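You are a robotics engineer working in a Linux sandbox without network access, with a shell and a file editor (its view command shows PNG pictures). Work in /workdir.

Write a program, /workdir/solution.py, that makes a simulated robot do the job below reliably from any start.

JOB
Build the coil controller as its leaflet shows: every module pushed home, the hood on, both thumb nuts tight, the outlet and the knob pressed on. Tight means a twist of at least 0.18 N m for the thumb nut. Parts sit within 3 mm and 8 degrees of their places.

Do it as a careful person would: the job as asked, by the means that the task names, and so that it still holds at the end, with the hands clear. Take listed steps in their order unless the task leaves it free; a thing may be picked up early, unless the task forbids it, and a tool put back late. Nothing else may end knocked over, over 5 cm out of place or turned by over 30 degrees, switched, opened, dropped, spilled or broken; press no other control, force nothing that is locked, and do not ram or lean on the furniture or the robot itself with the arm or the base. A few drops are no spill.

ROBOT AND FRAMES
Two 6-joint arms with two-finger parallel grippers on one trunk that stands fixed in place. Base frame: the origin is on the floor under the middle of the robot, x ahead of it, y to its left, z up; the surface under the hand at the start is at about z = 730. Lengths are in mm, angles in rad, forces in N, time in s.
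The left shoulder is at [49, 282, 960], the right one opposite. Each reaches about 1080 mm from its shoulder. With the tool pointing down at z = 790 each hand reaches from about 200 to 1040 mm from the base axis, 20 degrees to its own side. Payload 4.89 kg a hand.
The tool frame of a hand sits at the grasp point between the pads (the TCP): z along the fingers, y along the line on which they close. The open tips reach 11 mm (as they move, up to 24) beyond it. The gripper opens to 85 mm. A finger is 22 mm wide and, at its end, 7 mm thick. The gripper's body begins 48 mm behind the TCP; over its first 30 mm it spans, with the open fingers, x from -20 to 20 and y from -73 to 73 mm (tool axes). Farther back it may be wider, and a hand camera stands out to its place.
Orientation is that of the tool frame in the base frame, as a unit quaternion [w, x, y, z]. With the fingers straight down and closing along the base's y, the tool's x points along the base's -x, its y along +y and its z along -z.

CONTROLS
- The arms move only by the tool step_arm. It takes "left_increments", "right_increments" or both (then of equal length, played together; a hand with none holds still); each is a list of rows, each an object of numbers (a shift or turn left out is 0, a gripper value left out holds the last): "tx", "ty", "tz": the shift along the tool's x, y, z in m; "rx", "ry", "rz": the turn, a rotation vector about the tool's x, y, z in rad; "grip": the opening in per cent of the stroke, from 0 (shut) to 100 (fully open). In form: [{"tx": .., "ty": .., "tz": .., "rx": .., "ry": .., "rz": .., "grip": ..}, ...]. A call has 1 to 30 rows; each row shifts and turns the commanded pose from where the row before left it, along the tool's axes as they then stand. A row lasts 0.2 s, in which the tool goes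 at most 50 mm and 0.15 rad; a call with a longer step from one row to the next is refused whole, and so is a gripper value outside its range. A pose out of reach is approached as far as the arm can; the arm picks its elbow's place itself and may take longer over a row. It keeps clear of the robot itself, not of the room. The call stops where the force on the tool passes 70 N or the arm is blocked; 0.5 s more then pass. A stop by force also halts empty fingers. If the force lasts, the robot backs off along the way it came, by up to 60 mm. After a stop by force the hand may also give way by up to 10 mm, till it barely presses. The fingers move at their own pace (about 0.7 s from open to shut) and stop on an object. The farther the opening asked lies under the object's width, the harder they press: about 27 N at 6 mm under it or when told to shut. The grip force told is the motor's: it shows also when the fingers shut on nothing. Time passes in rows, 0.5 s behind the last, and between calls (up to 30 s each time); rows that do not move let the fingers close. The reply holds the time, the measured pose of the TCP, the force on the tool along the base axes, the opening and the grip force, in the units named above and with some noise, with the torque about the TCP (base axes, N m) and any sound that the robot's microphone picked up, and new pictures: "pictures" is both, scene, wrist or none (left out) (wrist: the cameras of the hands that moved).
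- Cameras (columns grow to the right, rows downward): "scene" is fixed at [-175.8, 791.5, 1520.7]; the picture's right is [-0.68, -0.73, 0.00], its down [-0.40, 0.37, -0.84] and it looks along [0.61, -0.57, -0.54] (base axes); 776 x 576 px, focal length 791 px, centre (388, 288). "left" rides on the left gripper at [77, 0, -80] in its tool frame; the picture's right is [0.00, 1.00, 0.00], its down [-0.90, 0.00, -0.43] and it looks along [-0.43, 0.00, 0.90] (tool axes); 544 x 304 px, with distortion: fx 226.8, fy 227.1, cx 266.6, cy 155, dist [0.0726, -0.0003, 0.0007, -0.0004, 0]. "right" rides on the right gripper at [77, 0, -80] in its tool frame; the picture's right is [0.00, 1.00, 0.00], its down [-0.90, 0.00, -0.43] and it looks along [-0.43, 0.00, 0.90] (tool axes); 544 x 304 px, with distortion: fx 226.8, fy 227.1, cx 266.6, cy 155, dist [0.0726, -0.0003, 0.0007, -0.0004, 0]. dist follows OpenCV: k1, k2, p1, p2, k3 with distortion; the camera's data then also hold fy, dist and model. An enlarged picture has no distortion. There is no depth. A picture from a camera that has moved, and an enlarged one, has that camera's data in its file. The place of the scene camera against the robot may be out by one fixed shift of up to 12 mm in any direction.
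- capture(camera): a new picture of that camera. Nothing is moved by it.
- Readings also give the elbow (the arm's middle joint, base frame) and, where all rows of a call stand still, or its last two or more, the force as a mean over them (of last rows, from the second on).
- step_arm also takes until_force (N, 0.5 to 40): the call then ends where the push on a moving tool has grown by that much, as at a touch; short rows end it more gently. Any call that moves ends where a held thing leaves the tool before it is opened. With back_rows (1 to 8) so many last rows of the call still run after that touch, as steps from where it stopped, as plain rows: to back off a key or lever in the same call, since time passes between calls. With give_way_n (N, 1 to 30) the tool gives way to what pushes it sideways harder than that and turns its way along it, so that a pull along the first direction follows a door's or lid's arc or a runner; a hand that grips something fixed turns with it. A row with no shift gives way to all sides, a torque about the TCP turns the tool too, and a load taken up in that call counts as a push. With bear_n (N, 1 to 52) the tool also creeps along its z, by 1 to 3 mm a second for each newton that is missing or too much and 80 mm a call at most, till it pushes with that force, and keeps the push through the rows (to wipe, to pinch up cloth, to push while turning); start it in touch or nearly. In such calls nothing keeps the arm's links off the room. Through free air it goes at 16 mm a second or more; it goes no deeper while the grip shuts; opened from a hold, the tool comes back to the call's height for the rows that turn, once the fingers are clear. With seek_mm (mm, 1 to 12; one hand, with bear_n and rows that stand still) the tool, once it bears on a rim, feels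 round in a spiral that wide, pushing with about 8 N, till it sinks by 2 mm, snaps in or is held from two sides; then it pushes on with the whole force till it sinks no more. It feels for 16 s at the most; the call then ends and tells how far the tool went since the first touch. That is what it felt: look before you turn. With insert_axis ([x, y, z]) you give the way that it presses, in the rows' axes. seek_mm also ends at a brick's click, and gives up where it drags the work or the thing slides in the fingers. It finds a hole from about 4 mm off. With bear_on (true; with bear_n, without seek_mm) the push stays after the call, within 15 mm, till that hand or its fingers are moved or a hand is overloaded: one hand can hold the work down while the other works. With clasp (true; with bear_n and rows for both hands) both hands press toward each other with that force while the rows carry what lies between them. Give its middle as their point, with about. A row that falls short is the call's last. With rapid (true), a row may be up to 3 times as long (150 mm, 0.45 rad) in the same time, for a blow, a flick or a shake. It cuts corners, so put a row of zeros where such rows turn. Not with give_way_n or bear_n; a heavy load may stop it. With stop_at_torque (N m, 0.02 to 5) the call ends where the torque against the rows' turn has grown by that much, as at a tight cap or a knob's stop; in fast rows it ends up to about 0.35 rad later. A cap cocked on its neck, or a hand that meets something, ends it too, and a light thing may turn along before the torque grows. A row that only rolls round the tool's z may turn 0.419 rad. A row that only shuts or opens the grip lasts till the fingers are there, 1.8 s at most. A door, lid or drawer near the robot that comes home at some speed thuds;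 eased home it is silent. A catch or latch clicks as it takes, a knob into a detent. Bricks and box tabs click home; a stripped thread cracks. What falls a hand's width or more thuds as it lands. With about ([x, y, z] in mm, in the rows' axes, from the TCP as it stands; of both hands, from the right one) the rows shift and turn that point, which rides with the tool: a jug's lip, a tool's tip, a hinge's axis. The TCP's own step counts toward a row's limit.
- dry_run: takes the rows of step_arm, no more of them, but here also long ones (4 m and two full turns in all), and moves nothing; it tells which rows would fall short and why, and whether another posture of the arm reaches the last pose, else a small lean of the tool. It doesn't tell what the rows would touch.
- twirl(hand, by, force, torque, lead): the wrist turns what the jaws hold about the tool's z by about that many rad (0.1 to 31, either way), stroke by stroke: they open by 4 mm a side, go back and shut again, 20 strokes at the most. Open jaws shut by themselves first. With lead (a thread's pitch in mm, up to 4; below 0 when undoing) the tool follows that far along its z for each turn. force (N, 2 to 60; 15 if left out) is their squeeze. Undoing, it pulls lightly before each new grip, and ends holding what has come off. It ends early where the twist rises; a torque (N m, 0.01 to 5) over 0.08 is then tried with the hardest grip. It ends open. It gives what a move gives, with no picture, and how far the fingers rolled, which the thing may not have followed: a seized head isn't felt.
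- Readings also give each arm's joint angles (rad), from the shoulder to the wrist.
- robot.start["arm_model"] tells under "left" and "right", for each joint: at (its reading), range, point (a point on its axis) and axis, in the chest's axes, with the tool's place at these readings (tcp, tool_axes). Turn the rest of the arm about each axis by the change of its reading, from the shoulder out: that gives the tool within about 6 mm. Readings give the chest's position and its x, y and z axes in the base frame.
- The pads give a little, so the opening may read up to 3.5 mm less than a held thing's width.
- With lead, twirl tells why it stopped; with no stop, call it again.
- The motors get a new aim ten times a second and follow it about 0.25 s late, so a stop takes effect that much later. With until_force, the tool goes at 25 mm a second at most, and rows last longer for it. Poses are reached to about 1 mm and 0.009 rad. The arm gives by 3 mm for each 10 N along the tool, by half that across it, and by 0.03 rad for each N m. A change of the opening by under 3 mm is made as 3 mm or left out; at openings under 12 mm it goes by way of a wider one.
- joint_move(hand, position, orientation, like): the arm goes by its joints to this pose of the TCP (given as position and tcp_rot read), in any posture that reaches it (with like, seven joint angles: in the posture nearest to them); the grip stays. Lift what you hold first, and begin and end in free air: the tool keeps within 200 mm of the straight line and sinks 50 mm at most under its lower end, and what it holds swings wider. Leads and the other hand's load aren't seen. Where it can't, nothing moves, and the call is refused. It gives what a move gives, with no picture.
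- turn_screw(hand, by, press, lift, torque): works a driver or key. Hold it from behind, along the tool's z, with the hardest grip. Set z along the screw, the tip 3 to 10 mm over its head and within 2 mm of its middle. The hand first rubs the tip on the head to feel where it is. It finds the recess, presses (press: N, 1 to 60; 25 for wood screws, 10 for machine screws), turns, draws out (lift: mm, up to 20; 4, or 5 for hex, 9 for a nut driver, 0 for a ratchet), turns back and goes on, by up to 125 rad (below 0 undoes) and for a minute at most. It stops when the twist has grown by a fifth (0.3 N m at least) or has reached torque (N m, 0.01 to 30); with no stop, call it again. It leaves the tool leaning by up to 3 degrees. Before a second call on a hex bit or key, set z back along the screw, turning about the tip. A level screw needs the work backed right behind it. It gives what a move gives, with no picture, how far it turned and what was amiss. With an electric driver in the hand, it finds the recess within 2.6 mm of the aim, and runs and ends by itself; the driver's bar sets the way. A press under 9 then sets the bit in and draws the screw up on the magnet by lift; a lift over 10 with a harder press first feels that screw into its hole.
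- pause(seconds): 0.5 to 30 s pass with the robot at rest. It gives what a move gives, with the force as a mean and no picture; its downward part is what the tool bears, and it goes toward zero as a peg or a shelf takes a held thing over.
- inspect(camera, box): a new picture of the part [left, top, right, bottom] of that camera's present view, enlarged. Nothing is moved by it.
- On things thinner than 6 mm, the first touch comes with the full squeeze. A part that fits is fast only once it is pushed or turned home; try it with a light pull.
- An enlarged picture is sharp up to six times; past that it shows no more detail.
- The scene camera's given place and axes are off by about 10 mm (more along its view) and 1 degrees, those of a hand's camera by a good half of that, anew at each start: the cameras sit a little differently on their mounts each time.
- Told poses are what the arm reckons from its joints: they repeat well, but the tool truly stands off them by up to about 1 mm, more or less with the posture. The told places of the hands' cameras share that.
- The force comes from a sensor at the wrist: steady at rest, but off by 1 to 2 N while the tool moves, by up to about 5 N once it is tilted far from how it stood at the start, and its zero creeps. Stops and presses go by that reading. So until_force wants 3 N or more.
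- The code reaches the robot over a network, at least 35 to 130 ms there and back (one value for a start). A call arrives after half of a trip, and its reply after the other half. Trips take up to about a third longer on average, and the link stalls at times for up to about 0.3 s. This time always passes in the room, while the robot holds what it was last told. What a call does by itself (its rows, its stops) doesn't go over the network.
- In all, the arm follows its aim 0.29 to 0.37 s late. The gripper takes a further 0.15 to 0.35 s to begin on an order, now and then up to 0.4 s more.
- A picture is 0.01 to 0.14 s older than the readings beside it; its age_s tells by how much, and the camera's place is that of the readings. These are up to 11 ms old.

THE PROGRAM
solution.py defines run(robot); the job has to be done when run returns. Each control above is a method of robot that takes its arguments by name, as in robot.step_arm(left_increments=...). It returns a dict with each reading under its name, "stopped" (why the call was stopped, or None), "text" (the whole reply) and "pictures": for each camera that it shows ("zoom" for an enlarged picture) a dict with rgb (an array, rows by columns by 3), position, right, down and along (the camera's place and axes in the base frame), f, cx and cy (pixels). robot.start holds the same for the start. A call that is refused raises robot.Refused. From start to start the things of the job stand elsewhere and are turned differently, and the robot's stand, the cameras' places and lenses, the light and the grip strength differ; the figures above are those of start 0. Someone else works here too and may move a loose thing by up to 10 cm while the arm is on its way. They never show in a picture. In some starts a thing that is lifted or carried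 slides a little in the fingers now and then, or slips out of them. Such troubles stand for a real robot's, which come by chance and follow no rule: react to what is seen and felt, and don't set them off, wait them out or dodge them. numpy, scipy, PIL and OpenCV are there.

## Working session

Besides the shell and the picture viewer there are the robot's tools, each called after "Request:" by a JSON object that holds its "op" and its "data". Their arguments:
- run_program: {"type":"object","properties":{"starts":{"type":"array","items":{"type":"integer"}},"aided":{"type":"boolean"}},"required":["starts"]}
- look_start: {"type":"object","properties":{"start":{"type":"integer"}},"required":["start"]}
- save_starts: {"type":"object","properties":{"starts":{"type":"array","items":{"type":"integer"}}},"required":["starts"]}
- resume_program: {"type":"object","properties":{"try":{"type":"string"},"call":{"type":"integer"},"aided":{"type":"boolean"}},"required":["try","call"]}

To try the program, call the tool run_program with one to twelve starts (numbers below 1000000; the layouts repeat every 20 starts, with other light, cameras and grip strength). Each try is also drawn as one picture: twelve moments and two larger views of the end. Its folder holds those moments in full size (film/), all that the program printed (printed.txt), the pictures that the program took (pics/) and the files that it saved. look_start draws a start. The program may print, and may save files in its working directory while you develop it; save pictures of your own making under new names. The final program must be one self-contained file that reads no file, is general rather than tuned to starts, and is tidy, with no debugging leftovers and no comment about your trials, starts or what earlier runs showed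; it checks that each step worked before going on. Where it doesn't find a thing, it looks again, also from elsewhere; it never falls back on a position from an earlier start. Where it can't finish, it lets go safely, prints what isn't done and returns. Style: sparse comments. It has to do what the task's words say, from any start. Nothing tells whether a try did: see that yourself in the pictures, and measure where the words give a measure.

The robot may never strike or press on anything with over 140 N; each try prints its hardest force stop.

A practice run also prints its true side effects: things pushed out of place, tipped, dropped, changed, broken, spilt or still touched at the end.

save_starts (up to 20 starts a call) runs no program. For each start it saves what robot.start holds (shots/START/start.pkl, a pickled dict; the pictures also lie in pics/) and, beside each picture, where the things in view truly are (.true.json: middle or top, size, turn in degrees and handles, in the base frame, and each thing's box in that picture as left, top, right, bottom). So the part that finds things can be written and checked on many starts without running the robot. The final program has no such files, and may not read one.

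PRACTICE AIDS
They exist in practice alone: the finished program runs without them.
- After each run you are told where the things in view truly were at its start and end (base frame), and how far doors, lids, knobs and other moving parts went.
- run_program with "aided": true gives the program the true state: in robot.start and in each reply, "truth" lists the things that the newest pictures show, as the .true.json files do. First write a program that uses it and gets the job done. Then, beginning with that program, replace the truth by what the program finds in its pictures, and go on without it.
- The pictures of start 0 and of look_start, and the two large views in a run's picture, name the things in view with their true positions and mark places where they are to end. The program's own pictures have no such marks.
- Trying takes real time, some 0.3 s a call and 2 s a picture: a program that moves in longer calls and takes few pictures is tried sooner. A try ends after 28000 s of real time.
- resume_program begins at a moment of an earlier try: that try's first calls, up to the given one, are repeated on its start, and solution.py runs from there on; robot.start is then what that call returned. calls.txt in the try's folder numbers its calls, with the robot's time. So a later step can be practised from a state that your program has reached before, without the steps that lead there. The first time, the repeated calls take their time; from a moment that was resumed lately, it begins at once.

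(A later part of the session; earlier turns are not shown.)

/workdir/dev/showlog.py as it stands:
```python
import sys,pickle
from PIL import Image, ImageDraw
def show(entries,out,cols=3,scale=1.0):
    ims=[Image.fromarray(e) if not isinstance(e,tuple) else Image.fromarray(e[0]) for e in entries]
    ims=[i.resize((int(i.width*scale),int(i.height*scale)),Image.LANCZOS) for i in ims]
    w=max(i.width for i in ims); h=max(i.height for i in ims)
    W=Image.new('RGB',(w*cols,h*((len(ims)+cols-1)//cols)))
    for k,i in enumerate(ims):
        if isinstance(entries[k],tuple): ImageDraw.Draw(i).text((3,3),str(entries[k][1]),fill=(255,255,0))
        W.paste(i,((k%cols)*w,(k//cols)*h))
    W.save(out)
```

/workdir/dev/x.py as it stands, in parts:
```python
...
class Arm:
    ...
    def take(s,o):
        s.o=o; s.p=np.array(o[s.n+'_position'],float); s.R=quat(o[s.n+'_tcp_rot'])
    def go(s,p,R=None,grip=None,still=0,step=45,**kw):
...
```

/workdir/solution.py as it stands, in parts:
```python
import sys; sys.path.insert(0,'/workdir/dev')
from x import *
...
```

View /tmp/a.png

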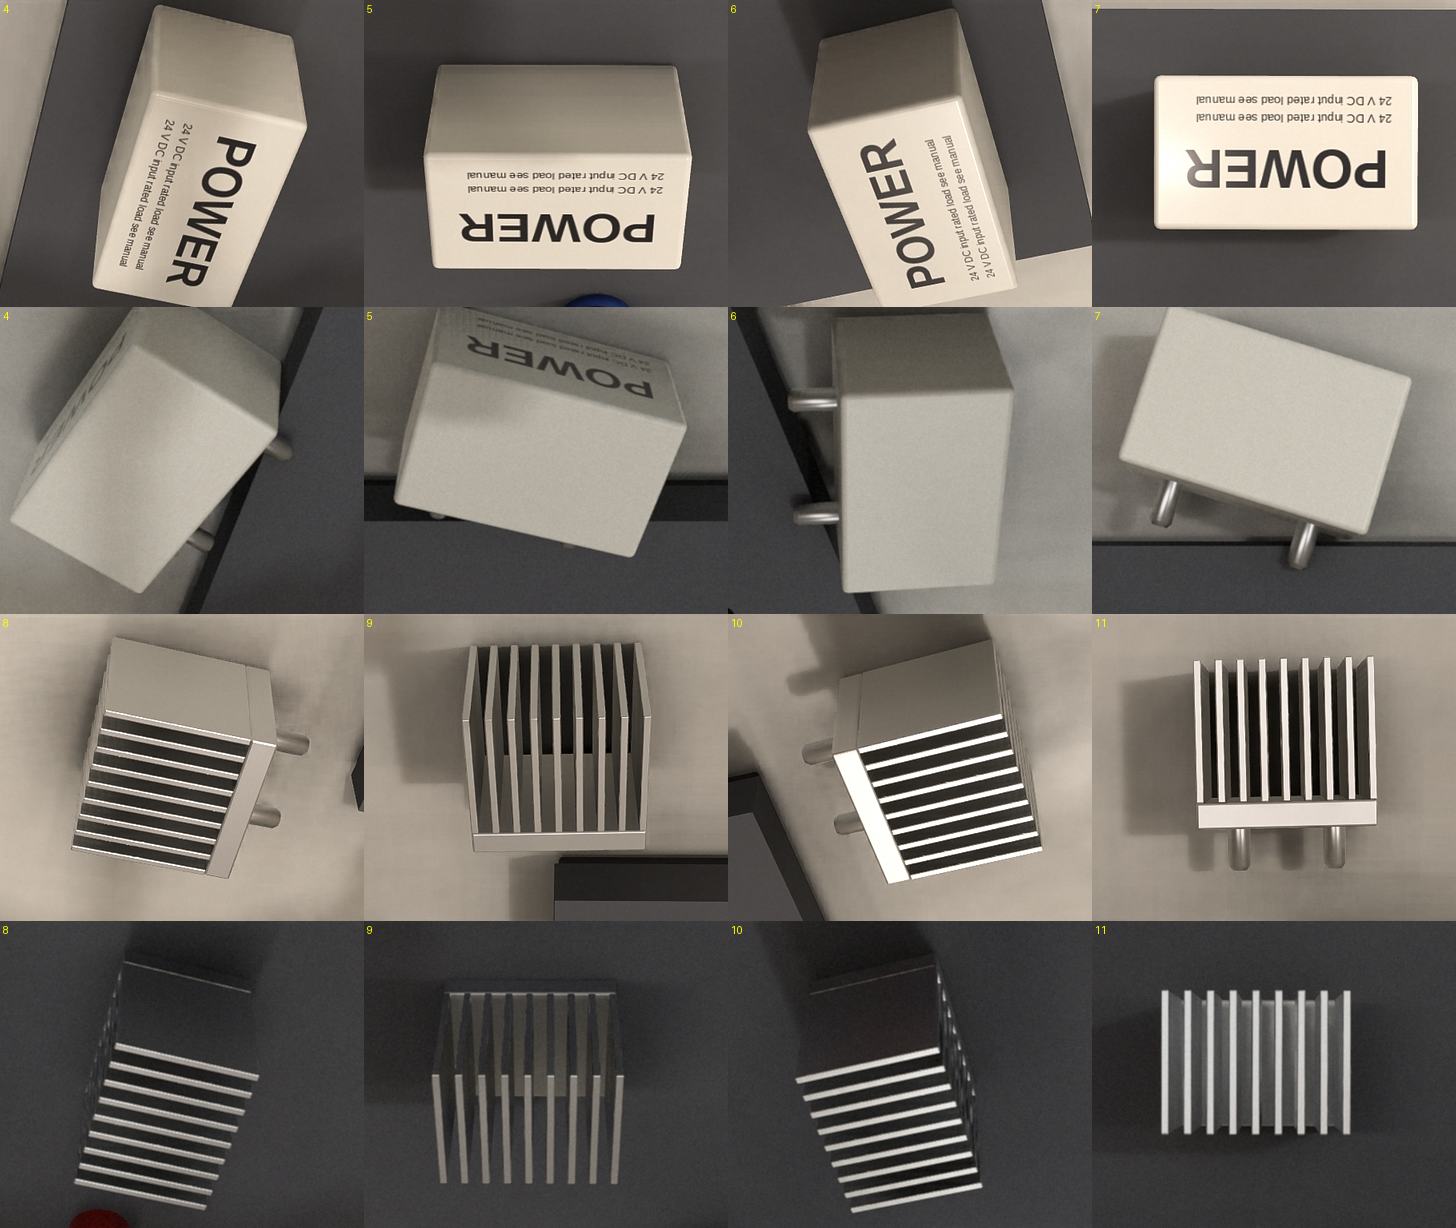

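View /tmp/b.png

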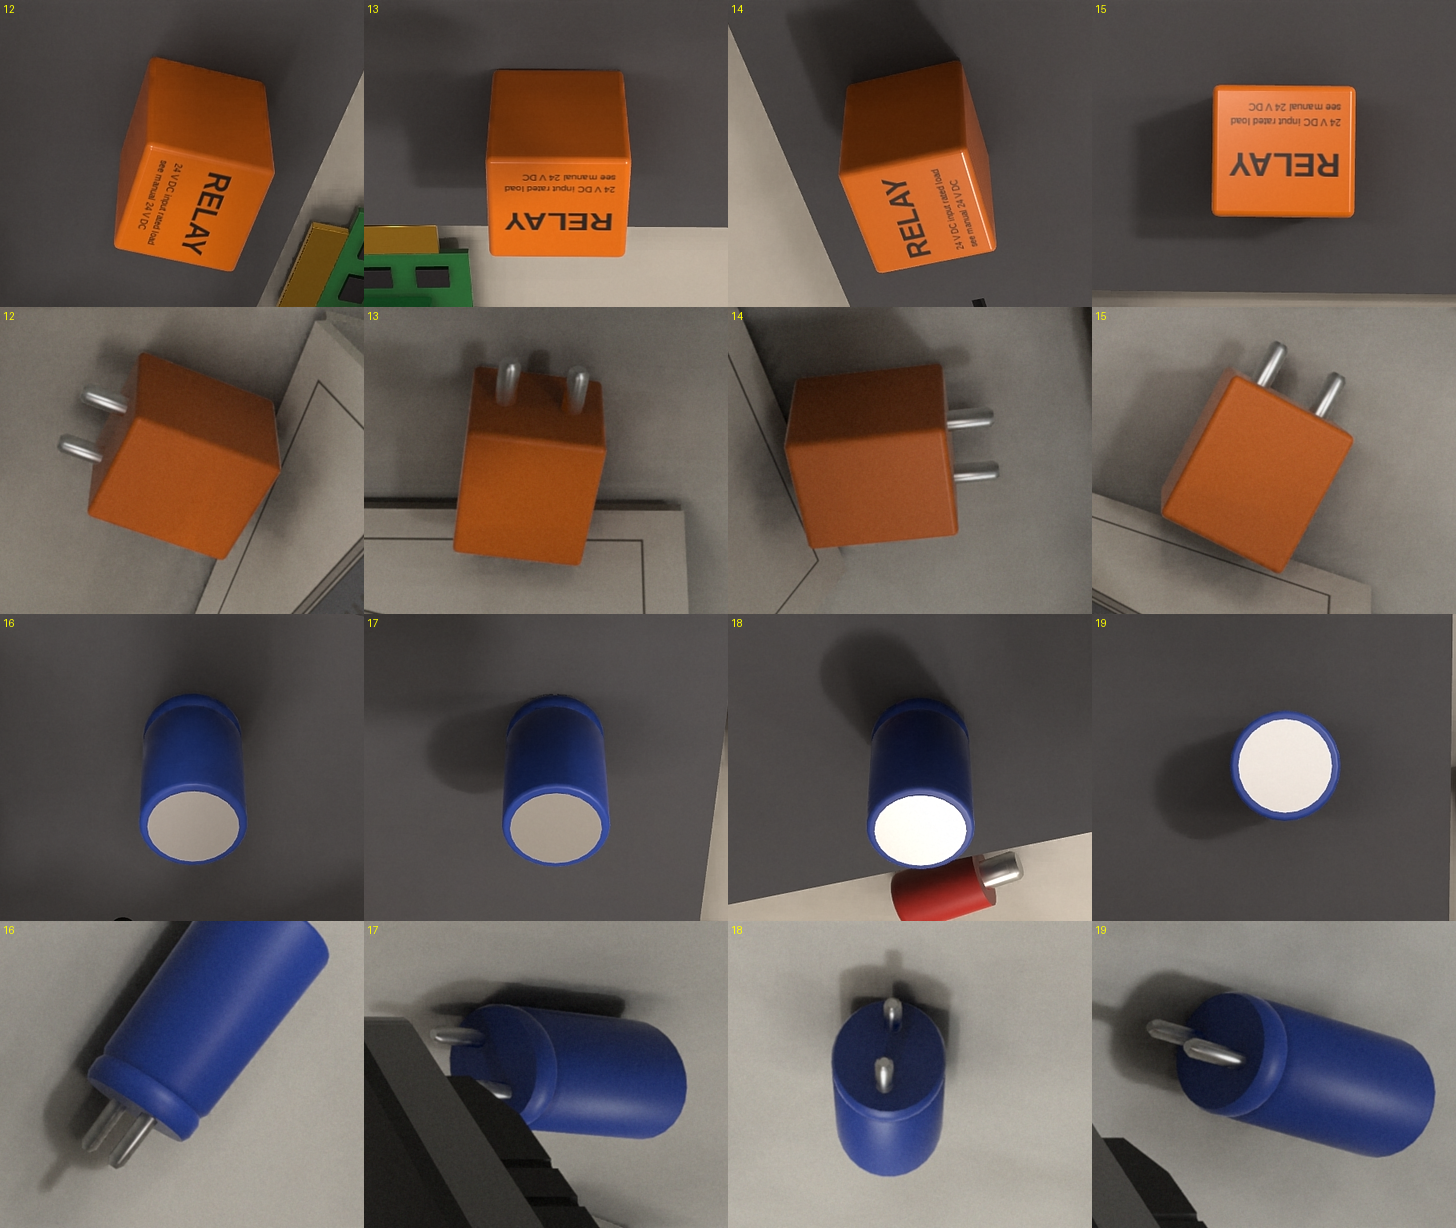

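View /tmp/c.png

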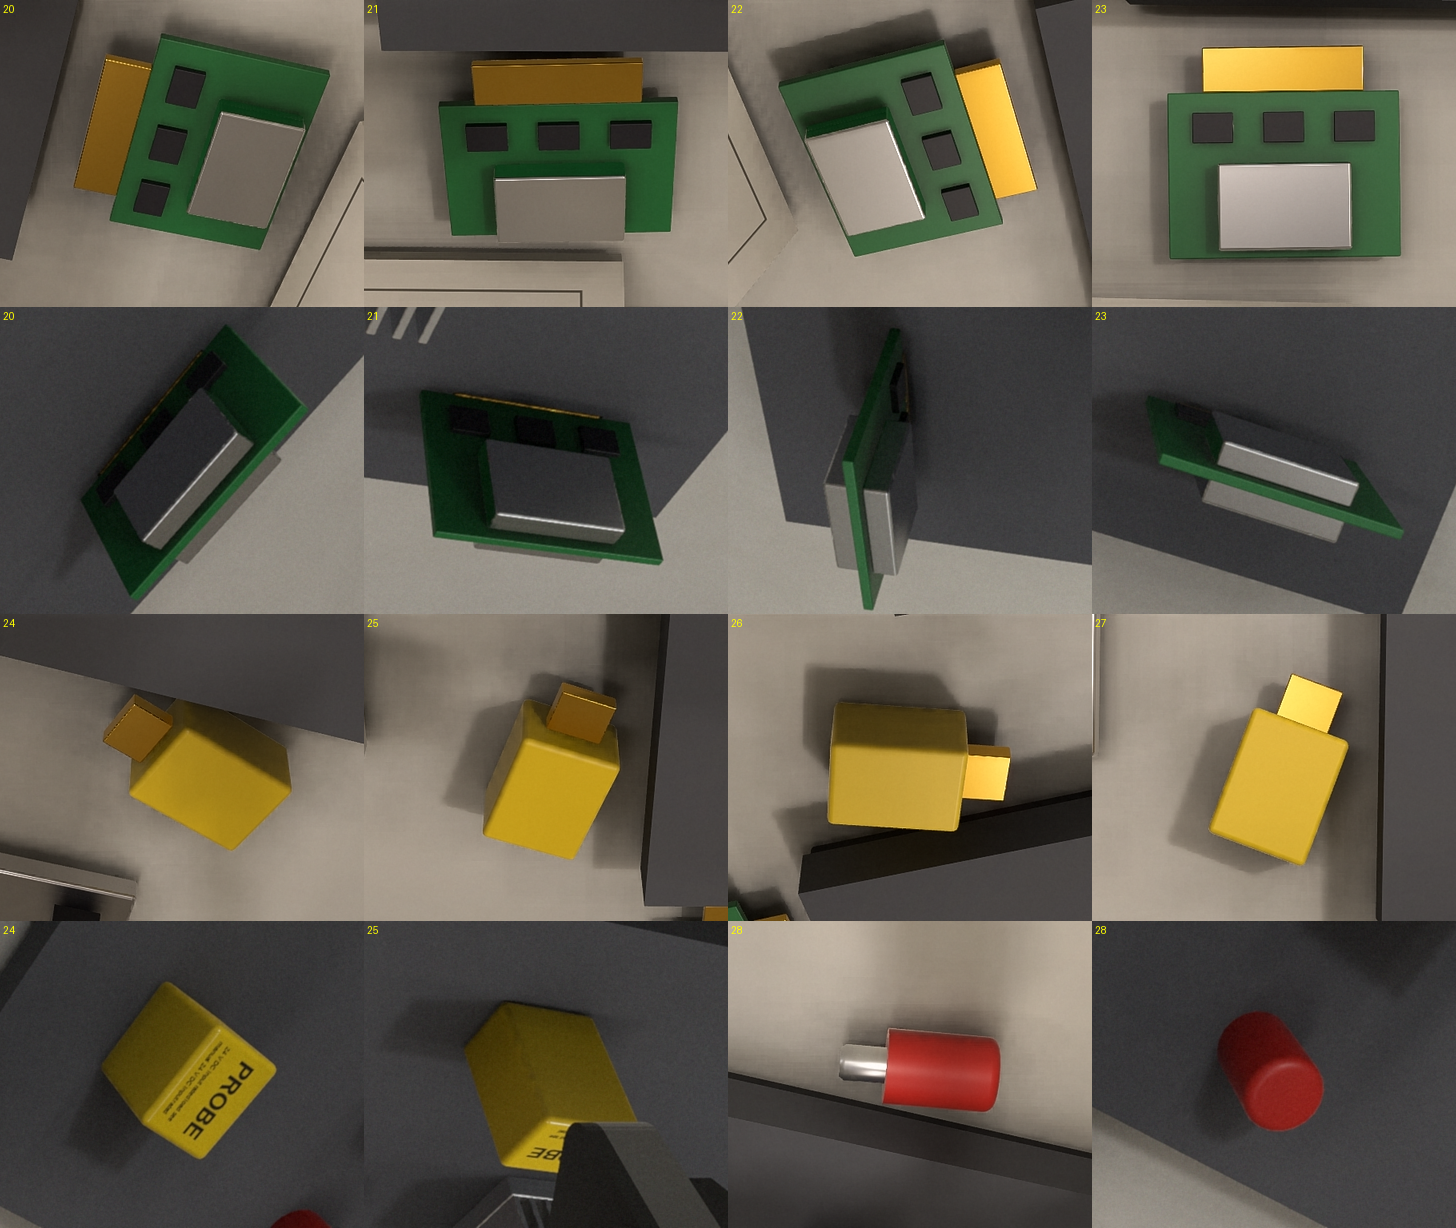

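```bash
cd /workdir; grep '^go' runs/005_start5/printed.txt | sed -n 12,24p | cut -c1-150; python3 - <<'E'
import sys,pickle; sys.path.insert(0,'dev')
from showlog import show
A=pickle.load(open('runs/005_start4/log.pkl','rb'));B=pickle.load(open('runs/005_start5/log.pkl','rb'))
def sel(L,n,c=True): return [(e['pic']['rgb'][:,130:414] if c else e['pic']['rgb'],i) for i,e in enumerate(L) if e['tag']==n]
show(sel(A,'thumb nut')+sel(A,'coil outlet')+sel(A,'heat knob')+sel(B,'thumb nut')+sel(B,'coil outlet')+sel(B,'heat knob'),'/tmp/a.png',6,0.9)
show(sel(A,'hood',0)[:6]+sel(B,'hood',0)[2:8],'/tmp/b.png',3)
print([ (i,e['q']) for i,e in enumerate(B) if 12<=i<20])
E
```

```text
go [707.9 230.7 865.2] -> [-0.418  0.017  0.032] [ 0.001 -0.001  0.01 ] None 47.0 [-0.6, 0.0, -1.4] 85.3
go [752.4 267.  866.3] -> [ 0.134 -0.4    0.23 ] [-0.004  0.002 -0.001] None 51.2 [-0.4, 1.2, -0.1] 85.3
go [840.9 243.3 850.2] -> [0.282 0.183 0.332] [-0.001 -0.     0.006] None 55.5 [0.5, 0.4, -0.5] 85.3
go [813.3 207.  850.2] -> [-0.109 -0.4    0.932] [-0.004 -0.002  0.004] None 59.5 [0.1, 0.3, -0.8] 85.3
go [840.9 170.7 850.2] -> [ 0.282 -0.083  0.632] [-0.002 -0.003  0.002] None 63.6 [-0.1, 0.9, -1.5] 85.3
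go [885.4 207.  851.3] -> [-12.366  -8.8     0.13 ] [-0.049  0.147  0.35 ] None 67.5 [0.5, 0.5, -0.8] 85.3
go [518.9 276.3 848.2] -> [ -11.018 -129.117  -52.368] [ 0.235 -0.065  0.292] None 71.9 [-0.5, 0.1, -0.4] 85.3
go [491.3 240.  848.2] -> [   3.091 -135.6    -59.868] [0.174 0.143 0.304] None 76.0 [-0.2, -0.9, -0.7] 85.3
go [518.9 203.7 848.2] -> [  12.782 -124.883  -58.168] [-0.039  0.147  0.35 ] None 80.0 [-0.8, -0.9, -1.1] 85.3
go [563.4 240.  849.3] -> [  -2.266 -113.1    -47.97 ] [-0.046  0.149  0.346] None 84.3 [1.1, 0.6, -0.3] 85.3
go [767.9 361.3 866.2] -> [-58.418 -57.017  -5.768] [ 0.231 -0.067  0.295] None 88.6 [-0.3, -0.4, -0.4] 85.3
go [740.3 325.  866.2] -> [-44.309 -64.    -13.668] [0.174 0.145 0.308] None 92.6 [-0.3, -0.3, -0.9] 85.3
go [767.9 288.7 866.2] -> [-34.618 -52.683 -11.768] [-0.042  0.147  0.348] None 96.7 [-0.4, -0.5, -0.6] 85.3
[(12, [-0.005, 0.826, 0.0, 1.183, 2.063, 1.377, -1.293]), (13, [0.11, 0.752, 0.0, 1.358, 2.309, 1.59, 0.112]), (14, [0.202, 0.932, 0.0, 0.969, 1.915, 1.766, 1.501]), (15, [0.093, 1.339, 0.0, 0.094, 1.148, 1.522, 0.442]), (16, [0.305, 0.403, 0.0, 2.236, 2.875, 1.607, -0.681]), (17, [0.522, 0.485, 0.0, 2.133, 2.796, 1.892, 0.815]), (18, [0.532, 0.581, 0.0, 1.822, 2.327, 1.908, 2.196]), (19, [0.258, 0.574, 0.0, 1.71, 2.014, 1.482, 0.6])]
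```

View /tmp/a.png

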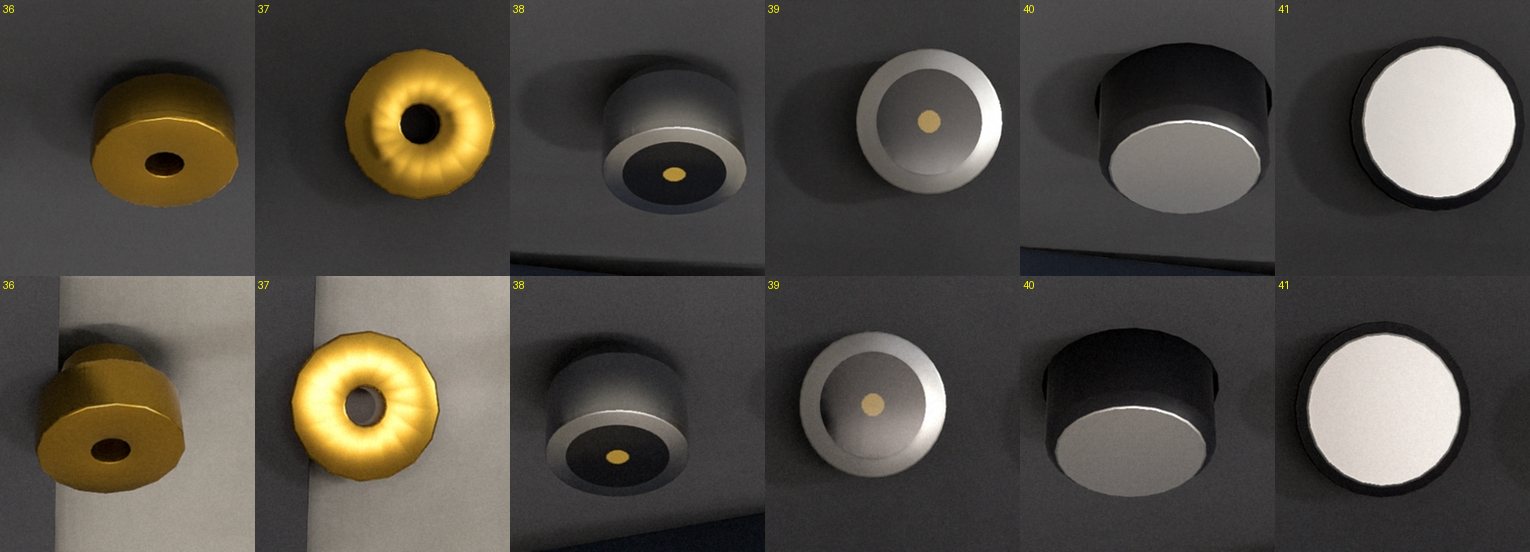

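View /tmp/b.png

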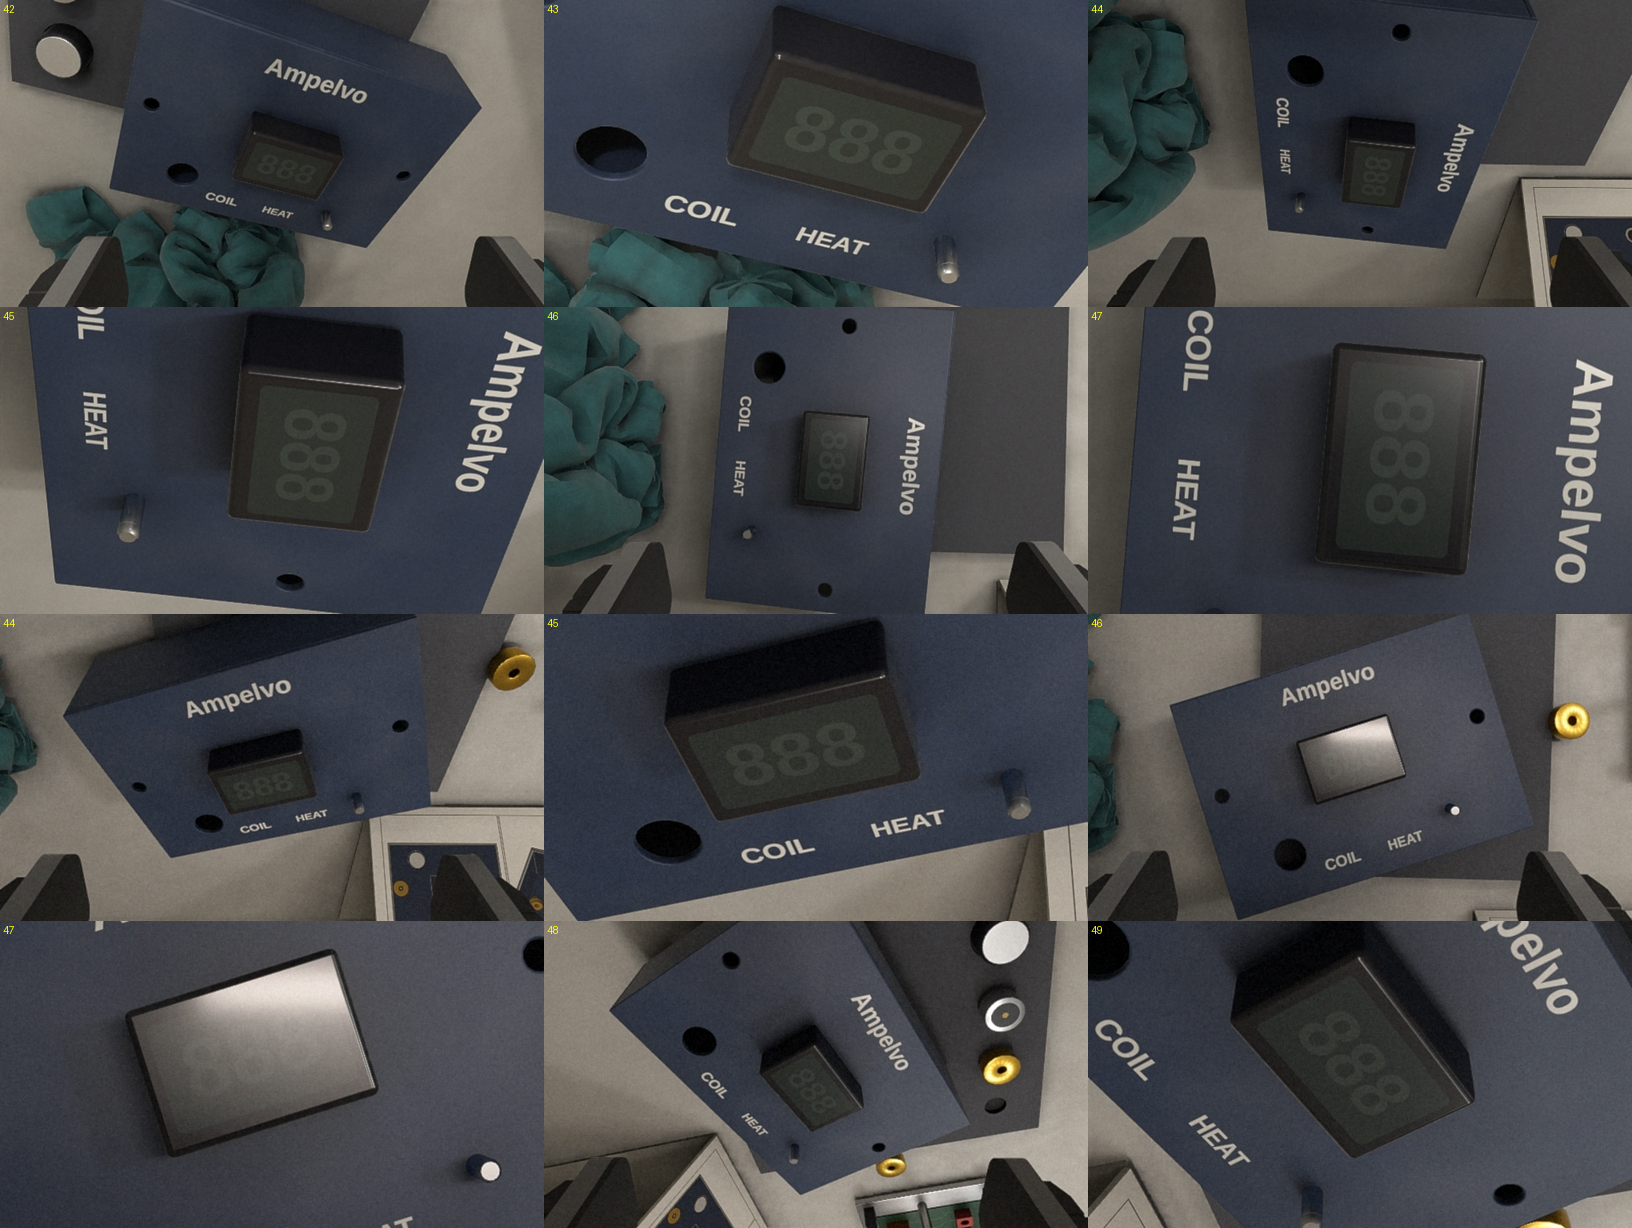

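```bash
mkdir -p /workdir/src; cd /workdir; cat > src/a_geom.py <<'E'
import itertools

import cv2
import numpy as np
from scipy.spatial.transform import Rotation

X, Y, Z = np.eye(3)


# ---------------------------------------------------------------- poses

def vec(*v):
    return np.array(v, float)


def norm(v):
    return float(np.linalg.norm(v))


def unit(v):
    return v / np.linalg.norm(v, axis=-1, keepdims=True)


def rot(v):
    return cv2.Rodrigues(np.array(v, float))[0]


def rotvec(R):
    return Rotation.from_matrix(R).as_rotvec()


def pose(p=(0, 0, 0), R=np.eye(3)):
    T = np.eye(4)
    T[:3, :3], T[:3, 3] = R, p
    return T


def shift(x=0.0, y=0.0, z=0.0):
    return pose((x, y, z))


def turn(v):
    return pose(R=rot(v))


def inv(T):
    return pose(-T[:3, :3].T @ T[:3, 3], T[:3, :3].T)


def apply(T, points):
    return np.asarray(points) @ T[:3, :3].T + T[:3, 3]


def twist(T):
    return np.r_[T[:3, 3], rotvec(T[:3, :3])]


def untwist(d):
    return pose(d[:3], rot(d[3:]))


def between(A, B, t):
    R = A[:3, :3] @ rot(t * rotvec(A[:3, :3].T @ B[:3, :3]))
    return pose(A[:3, 3] + t * (B[:3, 3] - A[:3, 3]), R)


def heading(v):
    return float(np.arctan2(v[1], v[0]))


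def angle(a, b):
    return float(np.arccos(np.clip(unit(a) @ unit(b), -1, 1)))


def wrap(a):
    return (a + np.pi) % (2 * np.pi) - np.pi


def frame(z, y):
    """Axes with this z, and a y as near as can be to the given one."""
    z = unit(z)
    x = unit(np.cross(y, z))
    return np.c_[x, np.cross(z, x), z]


# ---------------------------------------------------------------- shapes

class Shape:
    """Boxes and upright cylinders, with points along the edges that a camera can see."""

    def __init__(self, step=2.0):
        self.step = step
        self.boxes, self.cylinders, self.sides = [], [], []
        self.points, self.tangents, self.tags = np.zeros((0, 3)), np.zeros((0, 3)), np.zeros(0, int)

    def add(self, points, tangents, tag):
        self.points = np.r_[self.points, points]
        self.tangents = np.r_[self.tangents, np.broadcast_to(tangents, points.shape)]
        self.tags = np.r_[self.tags, np.full(len(points), tag)]
        return self

    def line(self, a, b, tag=0):
        a, b = vec(*a), vec(*b)
        n = max(1, int(norm(b - a) / self.step))
        trim = min(0.4, 1.2 / norm(b - a))
        t = np.linspace(trim, 1 - trim, n) if n > 1 else vec(0.5)
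        return self.add(a + t[:, None] * (b - a), unit(b - a), tag)

    def rect(self, x, y, w, d, z, tag=0):
        c = [(x + i * w / 2, y + j * d / 2, z) for i, j in ((-1, -1), (1, -1), (1, 1), (-1, 1))]
        for k in range(4):
            self.line(c[k - 1], c[k], tag)
        return self

    def ring(self, x, y, r, z, tag=0):
        a = np.linspace(0, 2 * np.pi, max(12, int(2 * np.pi * r / self.step)), endpoint=False)
        c, s = np.cos(a), np.sin(a)
        return self.add(np.c_[x + r * c, y + r * s, z + 0 * a], np.c_[-s, c, 0 * a], tag)

    def box(self, x, y, w, d, z0, z1, tag=0, edges=True):
        self.boxes.append((vec(x, y, (z0 + z1) / 2), vec(w, d, z1 - z0) / 2))
        if edges:
            self.rect(x, y, w, d, z0, tag).rect(x, y, w, d, z1, tag)
            for i, j in itertools.product((-w / 2, w / 2), (-d / 2, d / 2)):
                self.line((x + i, y + j, z0), (x + i, y + j, z1), tag)
        return self

    def cylinder(self, x, y, r, z0, z1, tag=0, edges=True, rims=(True, True)):
        self.cylinders.append((vec(x, y, (z0 + z1) / 2), r, (z1 - z0) / 2))
        if edges:
            self.sides.append((x, y, r, np.linspace(z0 + 1.2, z1 - 1.2, max(2, int((z1 - z0) / self.step))), tag))
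            for z in itertools.compress((z0, z1), rims):
                self.ring(x, y, r, z, tag)
        return self

    def hides(self, points, eye, margin=-0.08):
        """Which of the points have a solid between them and the eye."""
        ray = eye - points
        ray = np.where(np.abs(ray) < 1e-9, 1e-9, ray)
        hidden = np.zeros(len(points), bool)
        for c, h in self.boxes:
            a, b = (c - h - margin - points) / ray, (c + h + margin - points) / ray
            near, far = np.minimum(a, b).max(1), np.maximum(a, b).min(1)
            hidden |= (near < far) & (far > 0) & (near < 1)
        for c, r, h in self.cylinders:
            q = points - c
            aa = (ray[:, :2] ** 2).sum(1)
            mid = -(q[:, :2] * ray[:, :2]).sum(1) / aa
            square = mid ** 2 - ((q[:, :2] ** 2).sum(1) - (r + margin) ** 2) / aa
            root = np.sqrt(np.maximum(square, 0))
            a, b = (-h - margin - q[:, 2]) / ray[:, 2], (h + margin - q[:, 2]) / ray[:, 2]
            near, far = np.maximum(mid - root, np.minimum(a, b)), np.minimum(mid + root, np.maximum(a, b))
            hidden |= (square > 0) & (near < far) & (far > 0) & (near < 1)
        return hidden

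    def edges(self, eye):
        points, tangents, tags = [self.points], [self.tangents], [self.tags]
        for x, y, r, zs, tag in self.sides:
            d = eye[:2] - (x, y)
            if norm(d) > 1.5 * r:
                for a in heading(d) + vec(-1, 1) * np.arccos(r / norm(d)):
                    points.append(np.c_[x + r * np.cos(a) + 0 * zs, y + r * np.sin(a) + 0 * zs, zs])
                    tangents.append(np.tile(Z, (len(zs), 1)))
                    tags.append(np.full(len(zs), tag))
        points, tangents, tags = (np.concatenate(v) for v in (points, tangents, tags))
        seen = ~self.hides(points, eye)
        return points[seen], tangents[seen], tags[seen]

    def distance(self, points):
        d = np.full(len(points), 1e6)
        for c, h in self.boxes:
            q = np.abs(points - c) - h
            d = np.minimum(d, np.linalg.norm(np.maximum(q, 0), axis=1) + np.minimum(q.max(1), 0))
        for c, r, h in self.cylinders:
            q = np.c_[np.linalg.norm((points - c)[:, :2], axis=1) - r, np.abs(points[:, 2] - c[2]) - h]
            d = np.minimum(d, np.linalg.norm(np.maximum(q, 0), axis=1) + np.minimum(q.max(1), 0))
        return d

    def skin(self, step):
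        """Points all over the surface."""
        def spread(h):
            return np.linspace(-h, h, int(np.ceil(2 * h / step)) + 1)
        out = []
        for c, h in self.boxes:
            g = np.stack(np.meshgrid(*map(spread, h)), -1).reshape(-1, 3)
            out.append(c + g[np.isclose(np.abs(g), h).any(1)])
        for c, r, h in self.cylinders:
            for radius in np.linspace(r, 0, int(np.ceil(r / step)) + 1):
                a = np.linspace(0, 2 * np.pi, max(8, int(2 * np.pi * radius / step)), endpoint=False)
                for z in spread(h) if radius == r else (-h, h):
                    out.append(c + np.c_[radius * np.cos(a), radius * np.sin(a), z + 0 * a])
        return np.concatenate(out)
E
cat > dev/cal0.py <<'E'
import sys,pickle; sys.path.insert(0,'/workdir/src'); sys.path.insert(0,'/workdir/dev')
from a_geom import *
from showlog import show
np.set_printoptions(suppress=True,precision=3,linewidth=170)
def told(pic):
    z=unit(pic['along']); x=unit(pic['right']-z*(pic['right']@z))
    return pose(pic['position'],np.c_[x,np.cross(z,x),z])
def proj(pic,C,P):
    q=apply(inv(C),P); return q[:,:2]/q[:,2:]*pic['f']+[pic['cx'],pic['cy']]
def measure(img,u,t,reach):
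    n=np.c_[-t[:,1],t[:,0]]
    s=np.arange(-reach-2,reach+2.01,0.5)
    prof=0
    for k in (-2,-1,0,1,2):
        m=(u[:,None]+s[None,:,None]*n[:,None]+k*t[:,None]).astype(np.float32)
        prof=prof+cv2.remap(img,m[...,0],m[...,1],cv2.INTER_LINEAR,borderMode=cv2.BORDER_REPLICATE)/5
    g=np.linalg.norm(prof[:,2:]-prof[:,:-2],axis=2); s=s[1:-1]
    peak=(g[:,1:-1]>=g[:,2:])&(g[:,1:-1]>g[:,:-2])
    k=np.argmax(g[:,1:-1]*peak*np.exp(-0.5*(s[1:-1]/reach)**2),1)+1; i=np.arange(len(u))
    a,b,c=g[i,k-1],g[i,k],g[i,k+1]
    d=s[k]+0.5*np.clip(0.5*(a-c)/np.minimum(a-2*b+c,-1e-6),-1,1)
    return n,d,b
def overlay(pic,C,T,shape):
    P,_,_=shape.edges(apply(inv(T),C[:3,3])); u=proj(pic,C,apply(T,P))
    im=cv2.resize(pic['rgb'],None,fx=2,fy=2,interpolation=cv2.INTER_CUBIC)
    for x,y in u: cv2.circle(im,(int((x*2+.5)*16),int((y*2+.5)*16)),14,(0,255,255),-1,cv2.LINE_AA,4)
    return im
def solve(views,x0,sig,build,reaches,px=0.0,verbose=False):
    """build(x)-> list of (cam,T,shape) per view; numeric GN"""
    x=np.array(x0,float); x0=x.copy(); sig=np.array(sig,float)
    imgs=[cv2.GaussianBlur(v['rgb'].astype(np.float32),(0,0),0.7) for v in views]
    for reach in reaches:
        B=build(x); obs=[]
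        def allpts(sh,eye):
            h=sh.hides; sh.hides=lambda p,e:np.zeros(len(p),bool); P,Tn,_=sh.edges(eye); del sh.hides; return P,Tn
        for v,img,(C,T,sh) in zip(views,imgs,B):
            eye=apply(inv(T),C[:3,3]); P,Tn=allpts(sh,eye); vis=~sh.hides(P,eye)
            u=proj(v,C,apply(T,P))+px; t=proj(v,C,apply(T,P+0.1*Tn))+px-u; t=unit(t)
            vis&=(u[:,0]>6)&(u[:,0]<537)&(u[:,1]>6)&(u[:,1]<300)
            if vis.sum()==0: obs.append(None); continue
            n,d,g=measure(img,u[vis],t[vis],reach)
            obs.append((vis,n,(u[vis]*n).sum(1)+d,g/(g+8)))
        def res(x):
            out=[]
            for v,o,(C,T,sh) in zip(views,obs,build(x)):
                if o is None: out.append(np.zeros(0)); continue
                P,_=allpts(sh,apply(inv(T),C[:3,3]))
                if len(P)!=len(o[0]): return None
                out.append(((proj(v,C,apply(T,P[o[0]]))+px)*o[1]).sum(1)-o[2])
            return out
        r0l=res(x); r0=np.concatenate(r0l); w0=np.concatenate([o[3] for o in obs if o is not None])
        J=np.zeros((len(r0),len(x)))
        for k in range(len(x)):
            if sig[k]==0: continue
            for e in (sig[k]*1e-4,-sig[k]*1e-4):
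                y=x.copy(); y[k]+=e; r=res(y)
                if r is not None: J[:,k]=(np.concatenate(r)-r0)/e; break
        dx=np.zeros(len(x)); Pw=1/np.maximum(sig,1e-9)**2
        for it in range(8):
            r=r0+J@dx; w=w0/(1+(r/max(0.5,reach/4))**2)**2
            dx=-np.linalg.solve(J.T@(J*w[:,None])+np.diag(Pw),J.T@(w*r0)+Pw*(x-x0))
        x+=dx
        if verbose: print(reach,np.median(np.abs(r)).round(3),[float(np.median(np.abs(a)).round(2)) for a in r0l if len(a)])
    return x
E
python3 - <<'E'
import sys; sys.path.insert(0,'dev')
from cal0 import *
L=pickle.load(open('runs/004_start4/log.pkl','rb'))
pic=L[0]['pic']; C=told(pic)
def back(u,v,z):
    d=C[:3,:3]@vec((u-pic['cx'])/pic['f'],(v-pic['cy'])/pic['f'],1); p=C[:3,3]+d*(z-C[2,3])/d[2]; return vec(-(p[1]-80),p[0]-658)
for n,pts,z in [('plate',[(83,12),(470,293)],735),('pcb',[(128,43),(423,262)],737),('red',[(136,71),(170,104),(152,88)],747),('yel',[(190,72),(234,103),(199,83),(225,92)],747),('green',[(254,76),(350,99),(263,84),(341,90)],747),('blue',[(372,67),(418,107),(385,87),(406,87)],747),
  ('or',[(144,202),(202,250),(158,226),(187,226)],747),('grey',[(223,202),(293,250),(239,226),(277,226)],747),('wh',[(320,202),(417,250),(338,226),(400,226)],747),('stud',[(43,173),(509,172)],811),('label',[(234,26),(317,41)],735)]:
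    print(n,[back(*p,z).round(1).tolist() for p in pts])
E
```

```text
plate [[91.8, -69.3], [-98.1, 69.2]]
pcb [[69.2, -53.6], [-74.4, 53.4]]
red [[62.5, -38.3], [46.7, -22.9], [55.1, -30.4]]
yel [[37.3, -37.8], [16.8, -23.3], [33.2, -32.7], [21.0, -28.5]]
green [[7.5, -35.9], [-37.3, -25.1], [3.3, -32.1], [-33.1, -29.3]]
blue [[-47.5, -40.0], [-69.0, -21.3], [-53.6, -30.6], [-63.4, -30.6]]
or [[59.0, 22.9], [32.0, 45.4], [52.5, 34.1], [39.0, 34.1]]
grey [[22.1, 22.9], [-10.6, 45.4], [14.6, 34.2], [-3.1, 34.2]]
wh [[-23.2, 23.0], [-68.5, 45.5], [-31.6, 34.2], [-60.6, 34.3]]
stud [[75.9, 6.5], [-80.6, 6.4]]
label [[17.7, -62.3], [-23.0, -54.8]]
```

```bash
cd /workdir; cat > dev/cal1.py <<'E'
import sys; sys.path.insert(0,'/workdir/dev')
from cal0 import *
L=pickle.load(open('runs/004_start4/log.pkl','rb'))+[e for e in pickle.load(open('runs/005_start4/log.pkl','rb')) if e['tag']=='chassis' and e['hand']=='left']
views=[e['pic'] for e in L]
G=dict(zt=(17,2),zp=(7,2),pw=(140,2),pd=(104,2),py=(0,1),
 fx=(56,2),fy=(-30,2),fw=(15.5,1),fd=(15.5,1),fr=(4.5,1),
 yx=(29,2),yy=(-30,2),yw=(20,1),yd=(14,1),ysw=(12,1),ysd=(4.5,1),
 gx=(-12,2),gy=(-30,2),gw=(44,1),gd=(10,1),gsw=(35,1),gsd=(3,1),
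 bx=(-54,2),by=(-30,2),bw=(21,1),bd=(18,1),bp=(10,1),br=(2,.5),
 ox=(47,2),oy=(33,2),ow=(26,1),od=(22,1),op=(13,1),orr=(2.3,.5),
 hx=(8,2),hy=(33,2),hw=(32,1),hd=(22,1),hp=(17,1),hr=(2.5,.5),
 wx=(-42,2),wy=(33,2),ww=(44,1),wd=(22,1),wp=(28,1),wr=(2.5,.5))
names=list(G)
def shape(g):
    s=Shape(); s.step=2.0
    class S(Shape):
        def line(self,a,b,tag=0):
            a,b=vec(*a),vec(*b); t=np.linspace(.15,.85,8); return self.add(a+t[:,None]*(b-a),unit(b-a),tag)
        def ring(self,x,y,r,z,tag=0):
            a=np.linspace(0,2*np.pi,16,endpoint=False); c,s=np.cos(a),np.sin(a); return self.add(np.c_[x+r*c,y+r*s,z+0*a],np.c_[-s,c,0*a],tag)
    s=S(); zt,zp=g['zt'],g['zp']
    s.rect(0,g['py'],g['pw'],g['pd'],zp)
    for k in 'fygbohw':
        s.box(g[k+'x'],g[k+'y'],g[k+'w'],g[k+'d'],zp,zt,edges=False).rect(g[k+'x'],g[k+'y'],g[k+'w'],g[k+'d'],zt)
    s.ring(g['fx'],g['fy'],g['fr'],zt)
    for k in 'yg': s.rect(g[k+'x'],g[k+'y'],g[k+'sw'],g[k+'sd'],zt)
    for k in 'bohw':
        for i in (-.5,.5): s.ring(g[k+'x']+i*g[k+'p'],g[k+'y'],g['orr' if k=='o' else k+'r'],zt)
    return s
M0=np.array([[0,1,0],[-.9022,0,-.4312],[-.4312,0,.9022]]).T
T0=pose((658,80,730),rot(-np.pi/2*Z))
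def cam(e,mode):
    C=told(e['pic'])
    if mode=='tcp': C[:3,3]=e['p']+C[:3,:3]@M0.T@vec(77,0,-80.5)
    return C
from functools import lru_cache
@lru_cache(4)
def shp(t): return shape(dict(zip(names,t)))
g0=[G[n][0] for n in names]
for mode in ('cam','tcp'):
    def build(x):
        s=shp(tuple(x[12:])); E=untwist(x[:6]); T=T0@untwist(x[6:12])
        return [(cam(e,mode)@E,T,s) for e in L]
    x=np.r_[np.zeros(12),g0]
    sig=np.r_[5,5,5,.02,.02,.02,3,3,0,0,0,.01,np.zeros(len(g0))]
    sub=lambda x:build(x)[:8]
    x=solve(views[:8],x,sig,sub,[14,14,10,10,7,5],verbose=False)
    sig[12:]=[G[n][1] for n in names]
    x=solve(views,x,sig,build,[8,6,4,3,2],verbose=True)
    print(mode,x[:12]); print({n:round(float(v),2) for n,v in zip(names,x[12:])})
    pickle.dump(x,open(f'/tmp/cal_{mode}.pkl','wb'))
B=build(x)
show([overlay(views[i],*B[i]) for i in (0,2,4,9)],'/tmp/a.png',2,0.75)
E
time python3 dev/cal1.py
```

```text
8 0.272 [2.61, 0.94, 2.81, 0.36, 0.36, 0.34, 0.38, 0.38, 1.47, 1.53, 1.47, 1.06, 1.16, 0.93, 2.4, 2.57, 0.36, 0.62]
6 0.258 [0.32, 0.1, 0.26, 0.3, 0.26, 0.39, 0.33, 0.24, 0.29, 0.37, 0.48, 0.28, 0.41, 0.28, 0.24, 0.16, 0.2, 0.32]
4 0.245 [0.3, 0.11, 0.26, 0.29, 0.23, 0.38, 0.32, 0.21, 0.3, 0.43, 0.49, 0.26, 0.27, 0.28, 0.21, 0.16, 0.16, 0.33]
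3 0.234 [0.26, 0.12, 0.27, 0.27, 0.23, 0.38, 0.3, 0.19, 0.32, 0.38, 0.45, 0.25, 0.28, 0.27, 0.19, 0.16, 0.15, 0.29]
2 0.224 [0.26, 0.11, 0.27, 0.26, 0.22, 0.39, 0.3, 0.17, 0.34, 0.39, 0.38, 0.28, 0.27, 0.27, 0.19, 0.14, 0.15, 0.27]
cam [-1.509 -0.056  2.205 -0.004 -0.001 -0.002 -0.451  0.747  0.     0.     0.     0.001]
{'zt': 21.64, 'zp': 10.4, 'pw': 140.32, 'pd': 104.21, 'py': 0.0, 'fx': 55.99, 'fy': -30.0, 'fw': 14.79, 'fd': 14.71, 'fr': 4.02, 'yx': 28.97, 'yy': -30.0, 'yw': 19.87, 'yd': 13.87, 'ysw': 11.88, 'ysd': 4.37, 'gx': -12.25, 'gy': -30.05, 'gw': 43.51, 'gd': 9.46, 'gsw': 33.3, 'gsd': 2.98, 'bx': -54.16, 'by': -30.07, 'bw': 20.62, 'bd': 17.54, 'bp': 9.97, 'br': 1.88, 'ox': 47.01, 'oy': 33.04, 'ow': 25.8, 'od': 21.84, 'op': 13.01, 'orr': 2.28, 'hx': 7.95, 'hy': 33.04, 'hw': 31.95, 'hd': 21.82, 'hp': 18.98, 'hr': 2.48, 'wx': -42.11, 'wy': 33.04, 'ww': 43.83, 'wd': 21.88, 'wp': 28.06, 'wr': 2.49}
8 0.271 [1.89, 0.99, 2.48, 0.27, 0.3, 0.38, 0.31, 0.37, 1.55, 1.32, 1.86, 1.09, 1.31, 1.3, 2.2, 2.13, 0.55, 0.66]
6 0.264 [0.19, 0.2, 0.15, 0.2, 0.25, 0.53, 0.22, 0.15, 0.25, 0.38, 0.49, 0.25, 0.41, 0.2, 0.39, 0.39, 0.32, 0.35]
4 0.251 [0.13, 0.21, 0.19, 0.19, 0.22, 0.51, 0.18, 0.14, 0.25, 0.38, 0.46, 0.22, 0.27, 0.17, 0.35, 0.38, 0.32, 0.36]
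3 0.246 [0.13, 0.22, 0.18, 0.18, 0.22, 0.51, 0.18, 0.12, 0.24, 0.36, 0.53, 0.24, 0.3, 0.23, 0.34, 0.37, 0.34, 0.37]
2 0.239 [0.12, 0.23, 0.16, 0.17, 0.22, 0.51, 0.18, 0.1, 0.21, 0.35, 0.53, 0.24, 0.28, 0.26, 0.34, 0.37, 0.34, 0.35]
tcp [-1.348 -0.23   3.3   -0.003 -0.001 -0.001 -0.155  0.059  0.     0.     0.     0.   ]
{'zt': 20.85, 'zp': 9.56, 'pw': 140.12, 'pd': 104.01, 'py': -0.01, 'fx': 55.96, 'fy': -29.95, 'fw': 14.69, 'fd': 14.7, 'fr': 4.01, 'yx': 28.96, 'yy': -29.93, 'yw': 19.79, 'yd': 13.83, 'ysw': 11.72, 'ysd': 4.32, 'gx': -12.14, 'gy': -29.99, 'gw': 43.69, 'gd': 9.42, 'gsw': 33.08, 'gsd': 3.06, 'bx': -54.1, 'by': -30.01, 'bw': 20.59, 'bd': 17.55, 'bp': 9.99, 'br': 1.88, 'ox': 46.95, 'oy': 32.98, 'ow': 25.76, 'od': 21.81, 'op': 13.02, 'orr': 2.28, 'hx': 7.94, 'hy': 32.96, 'hw': 31.92, 'hd': 21.77, 'hp': 18.96, 'hr': 2.48, 'wx': -42.05, 'wy': 32.99, 'ww': 43.74, 'wd': 21.85, 'wp': 28.0, 'wr': 2.48}
real	0m5.214s
user	0m7.213s
sys	0m0.170s
```

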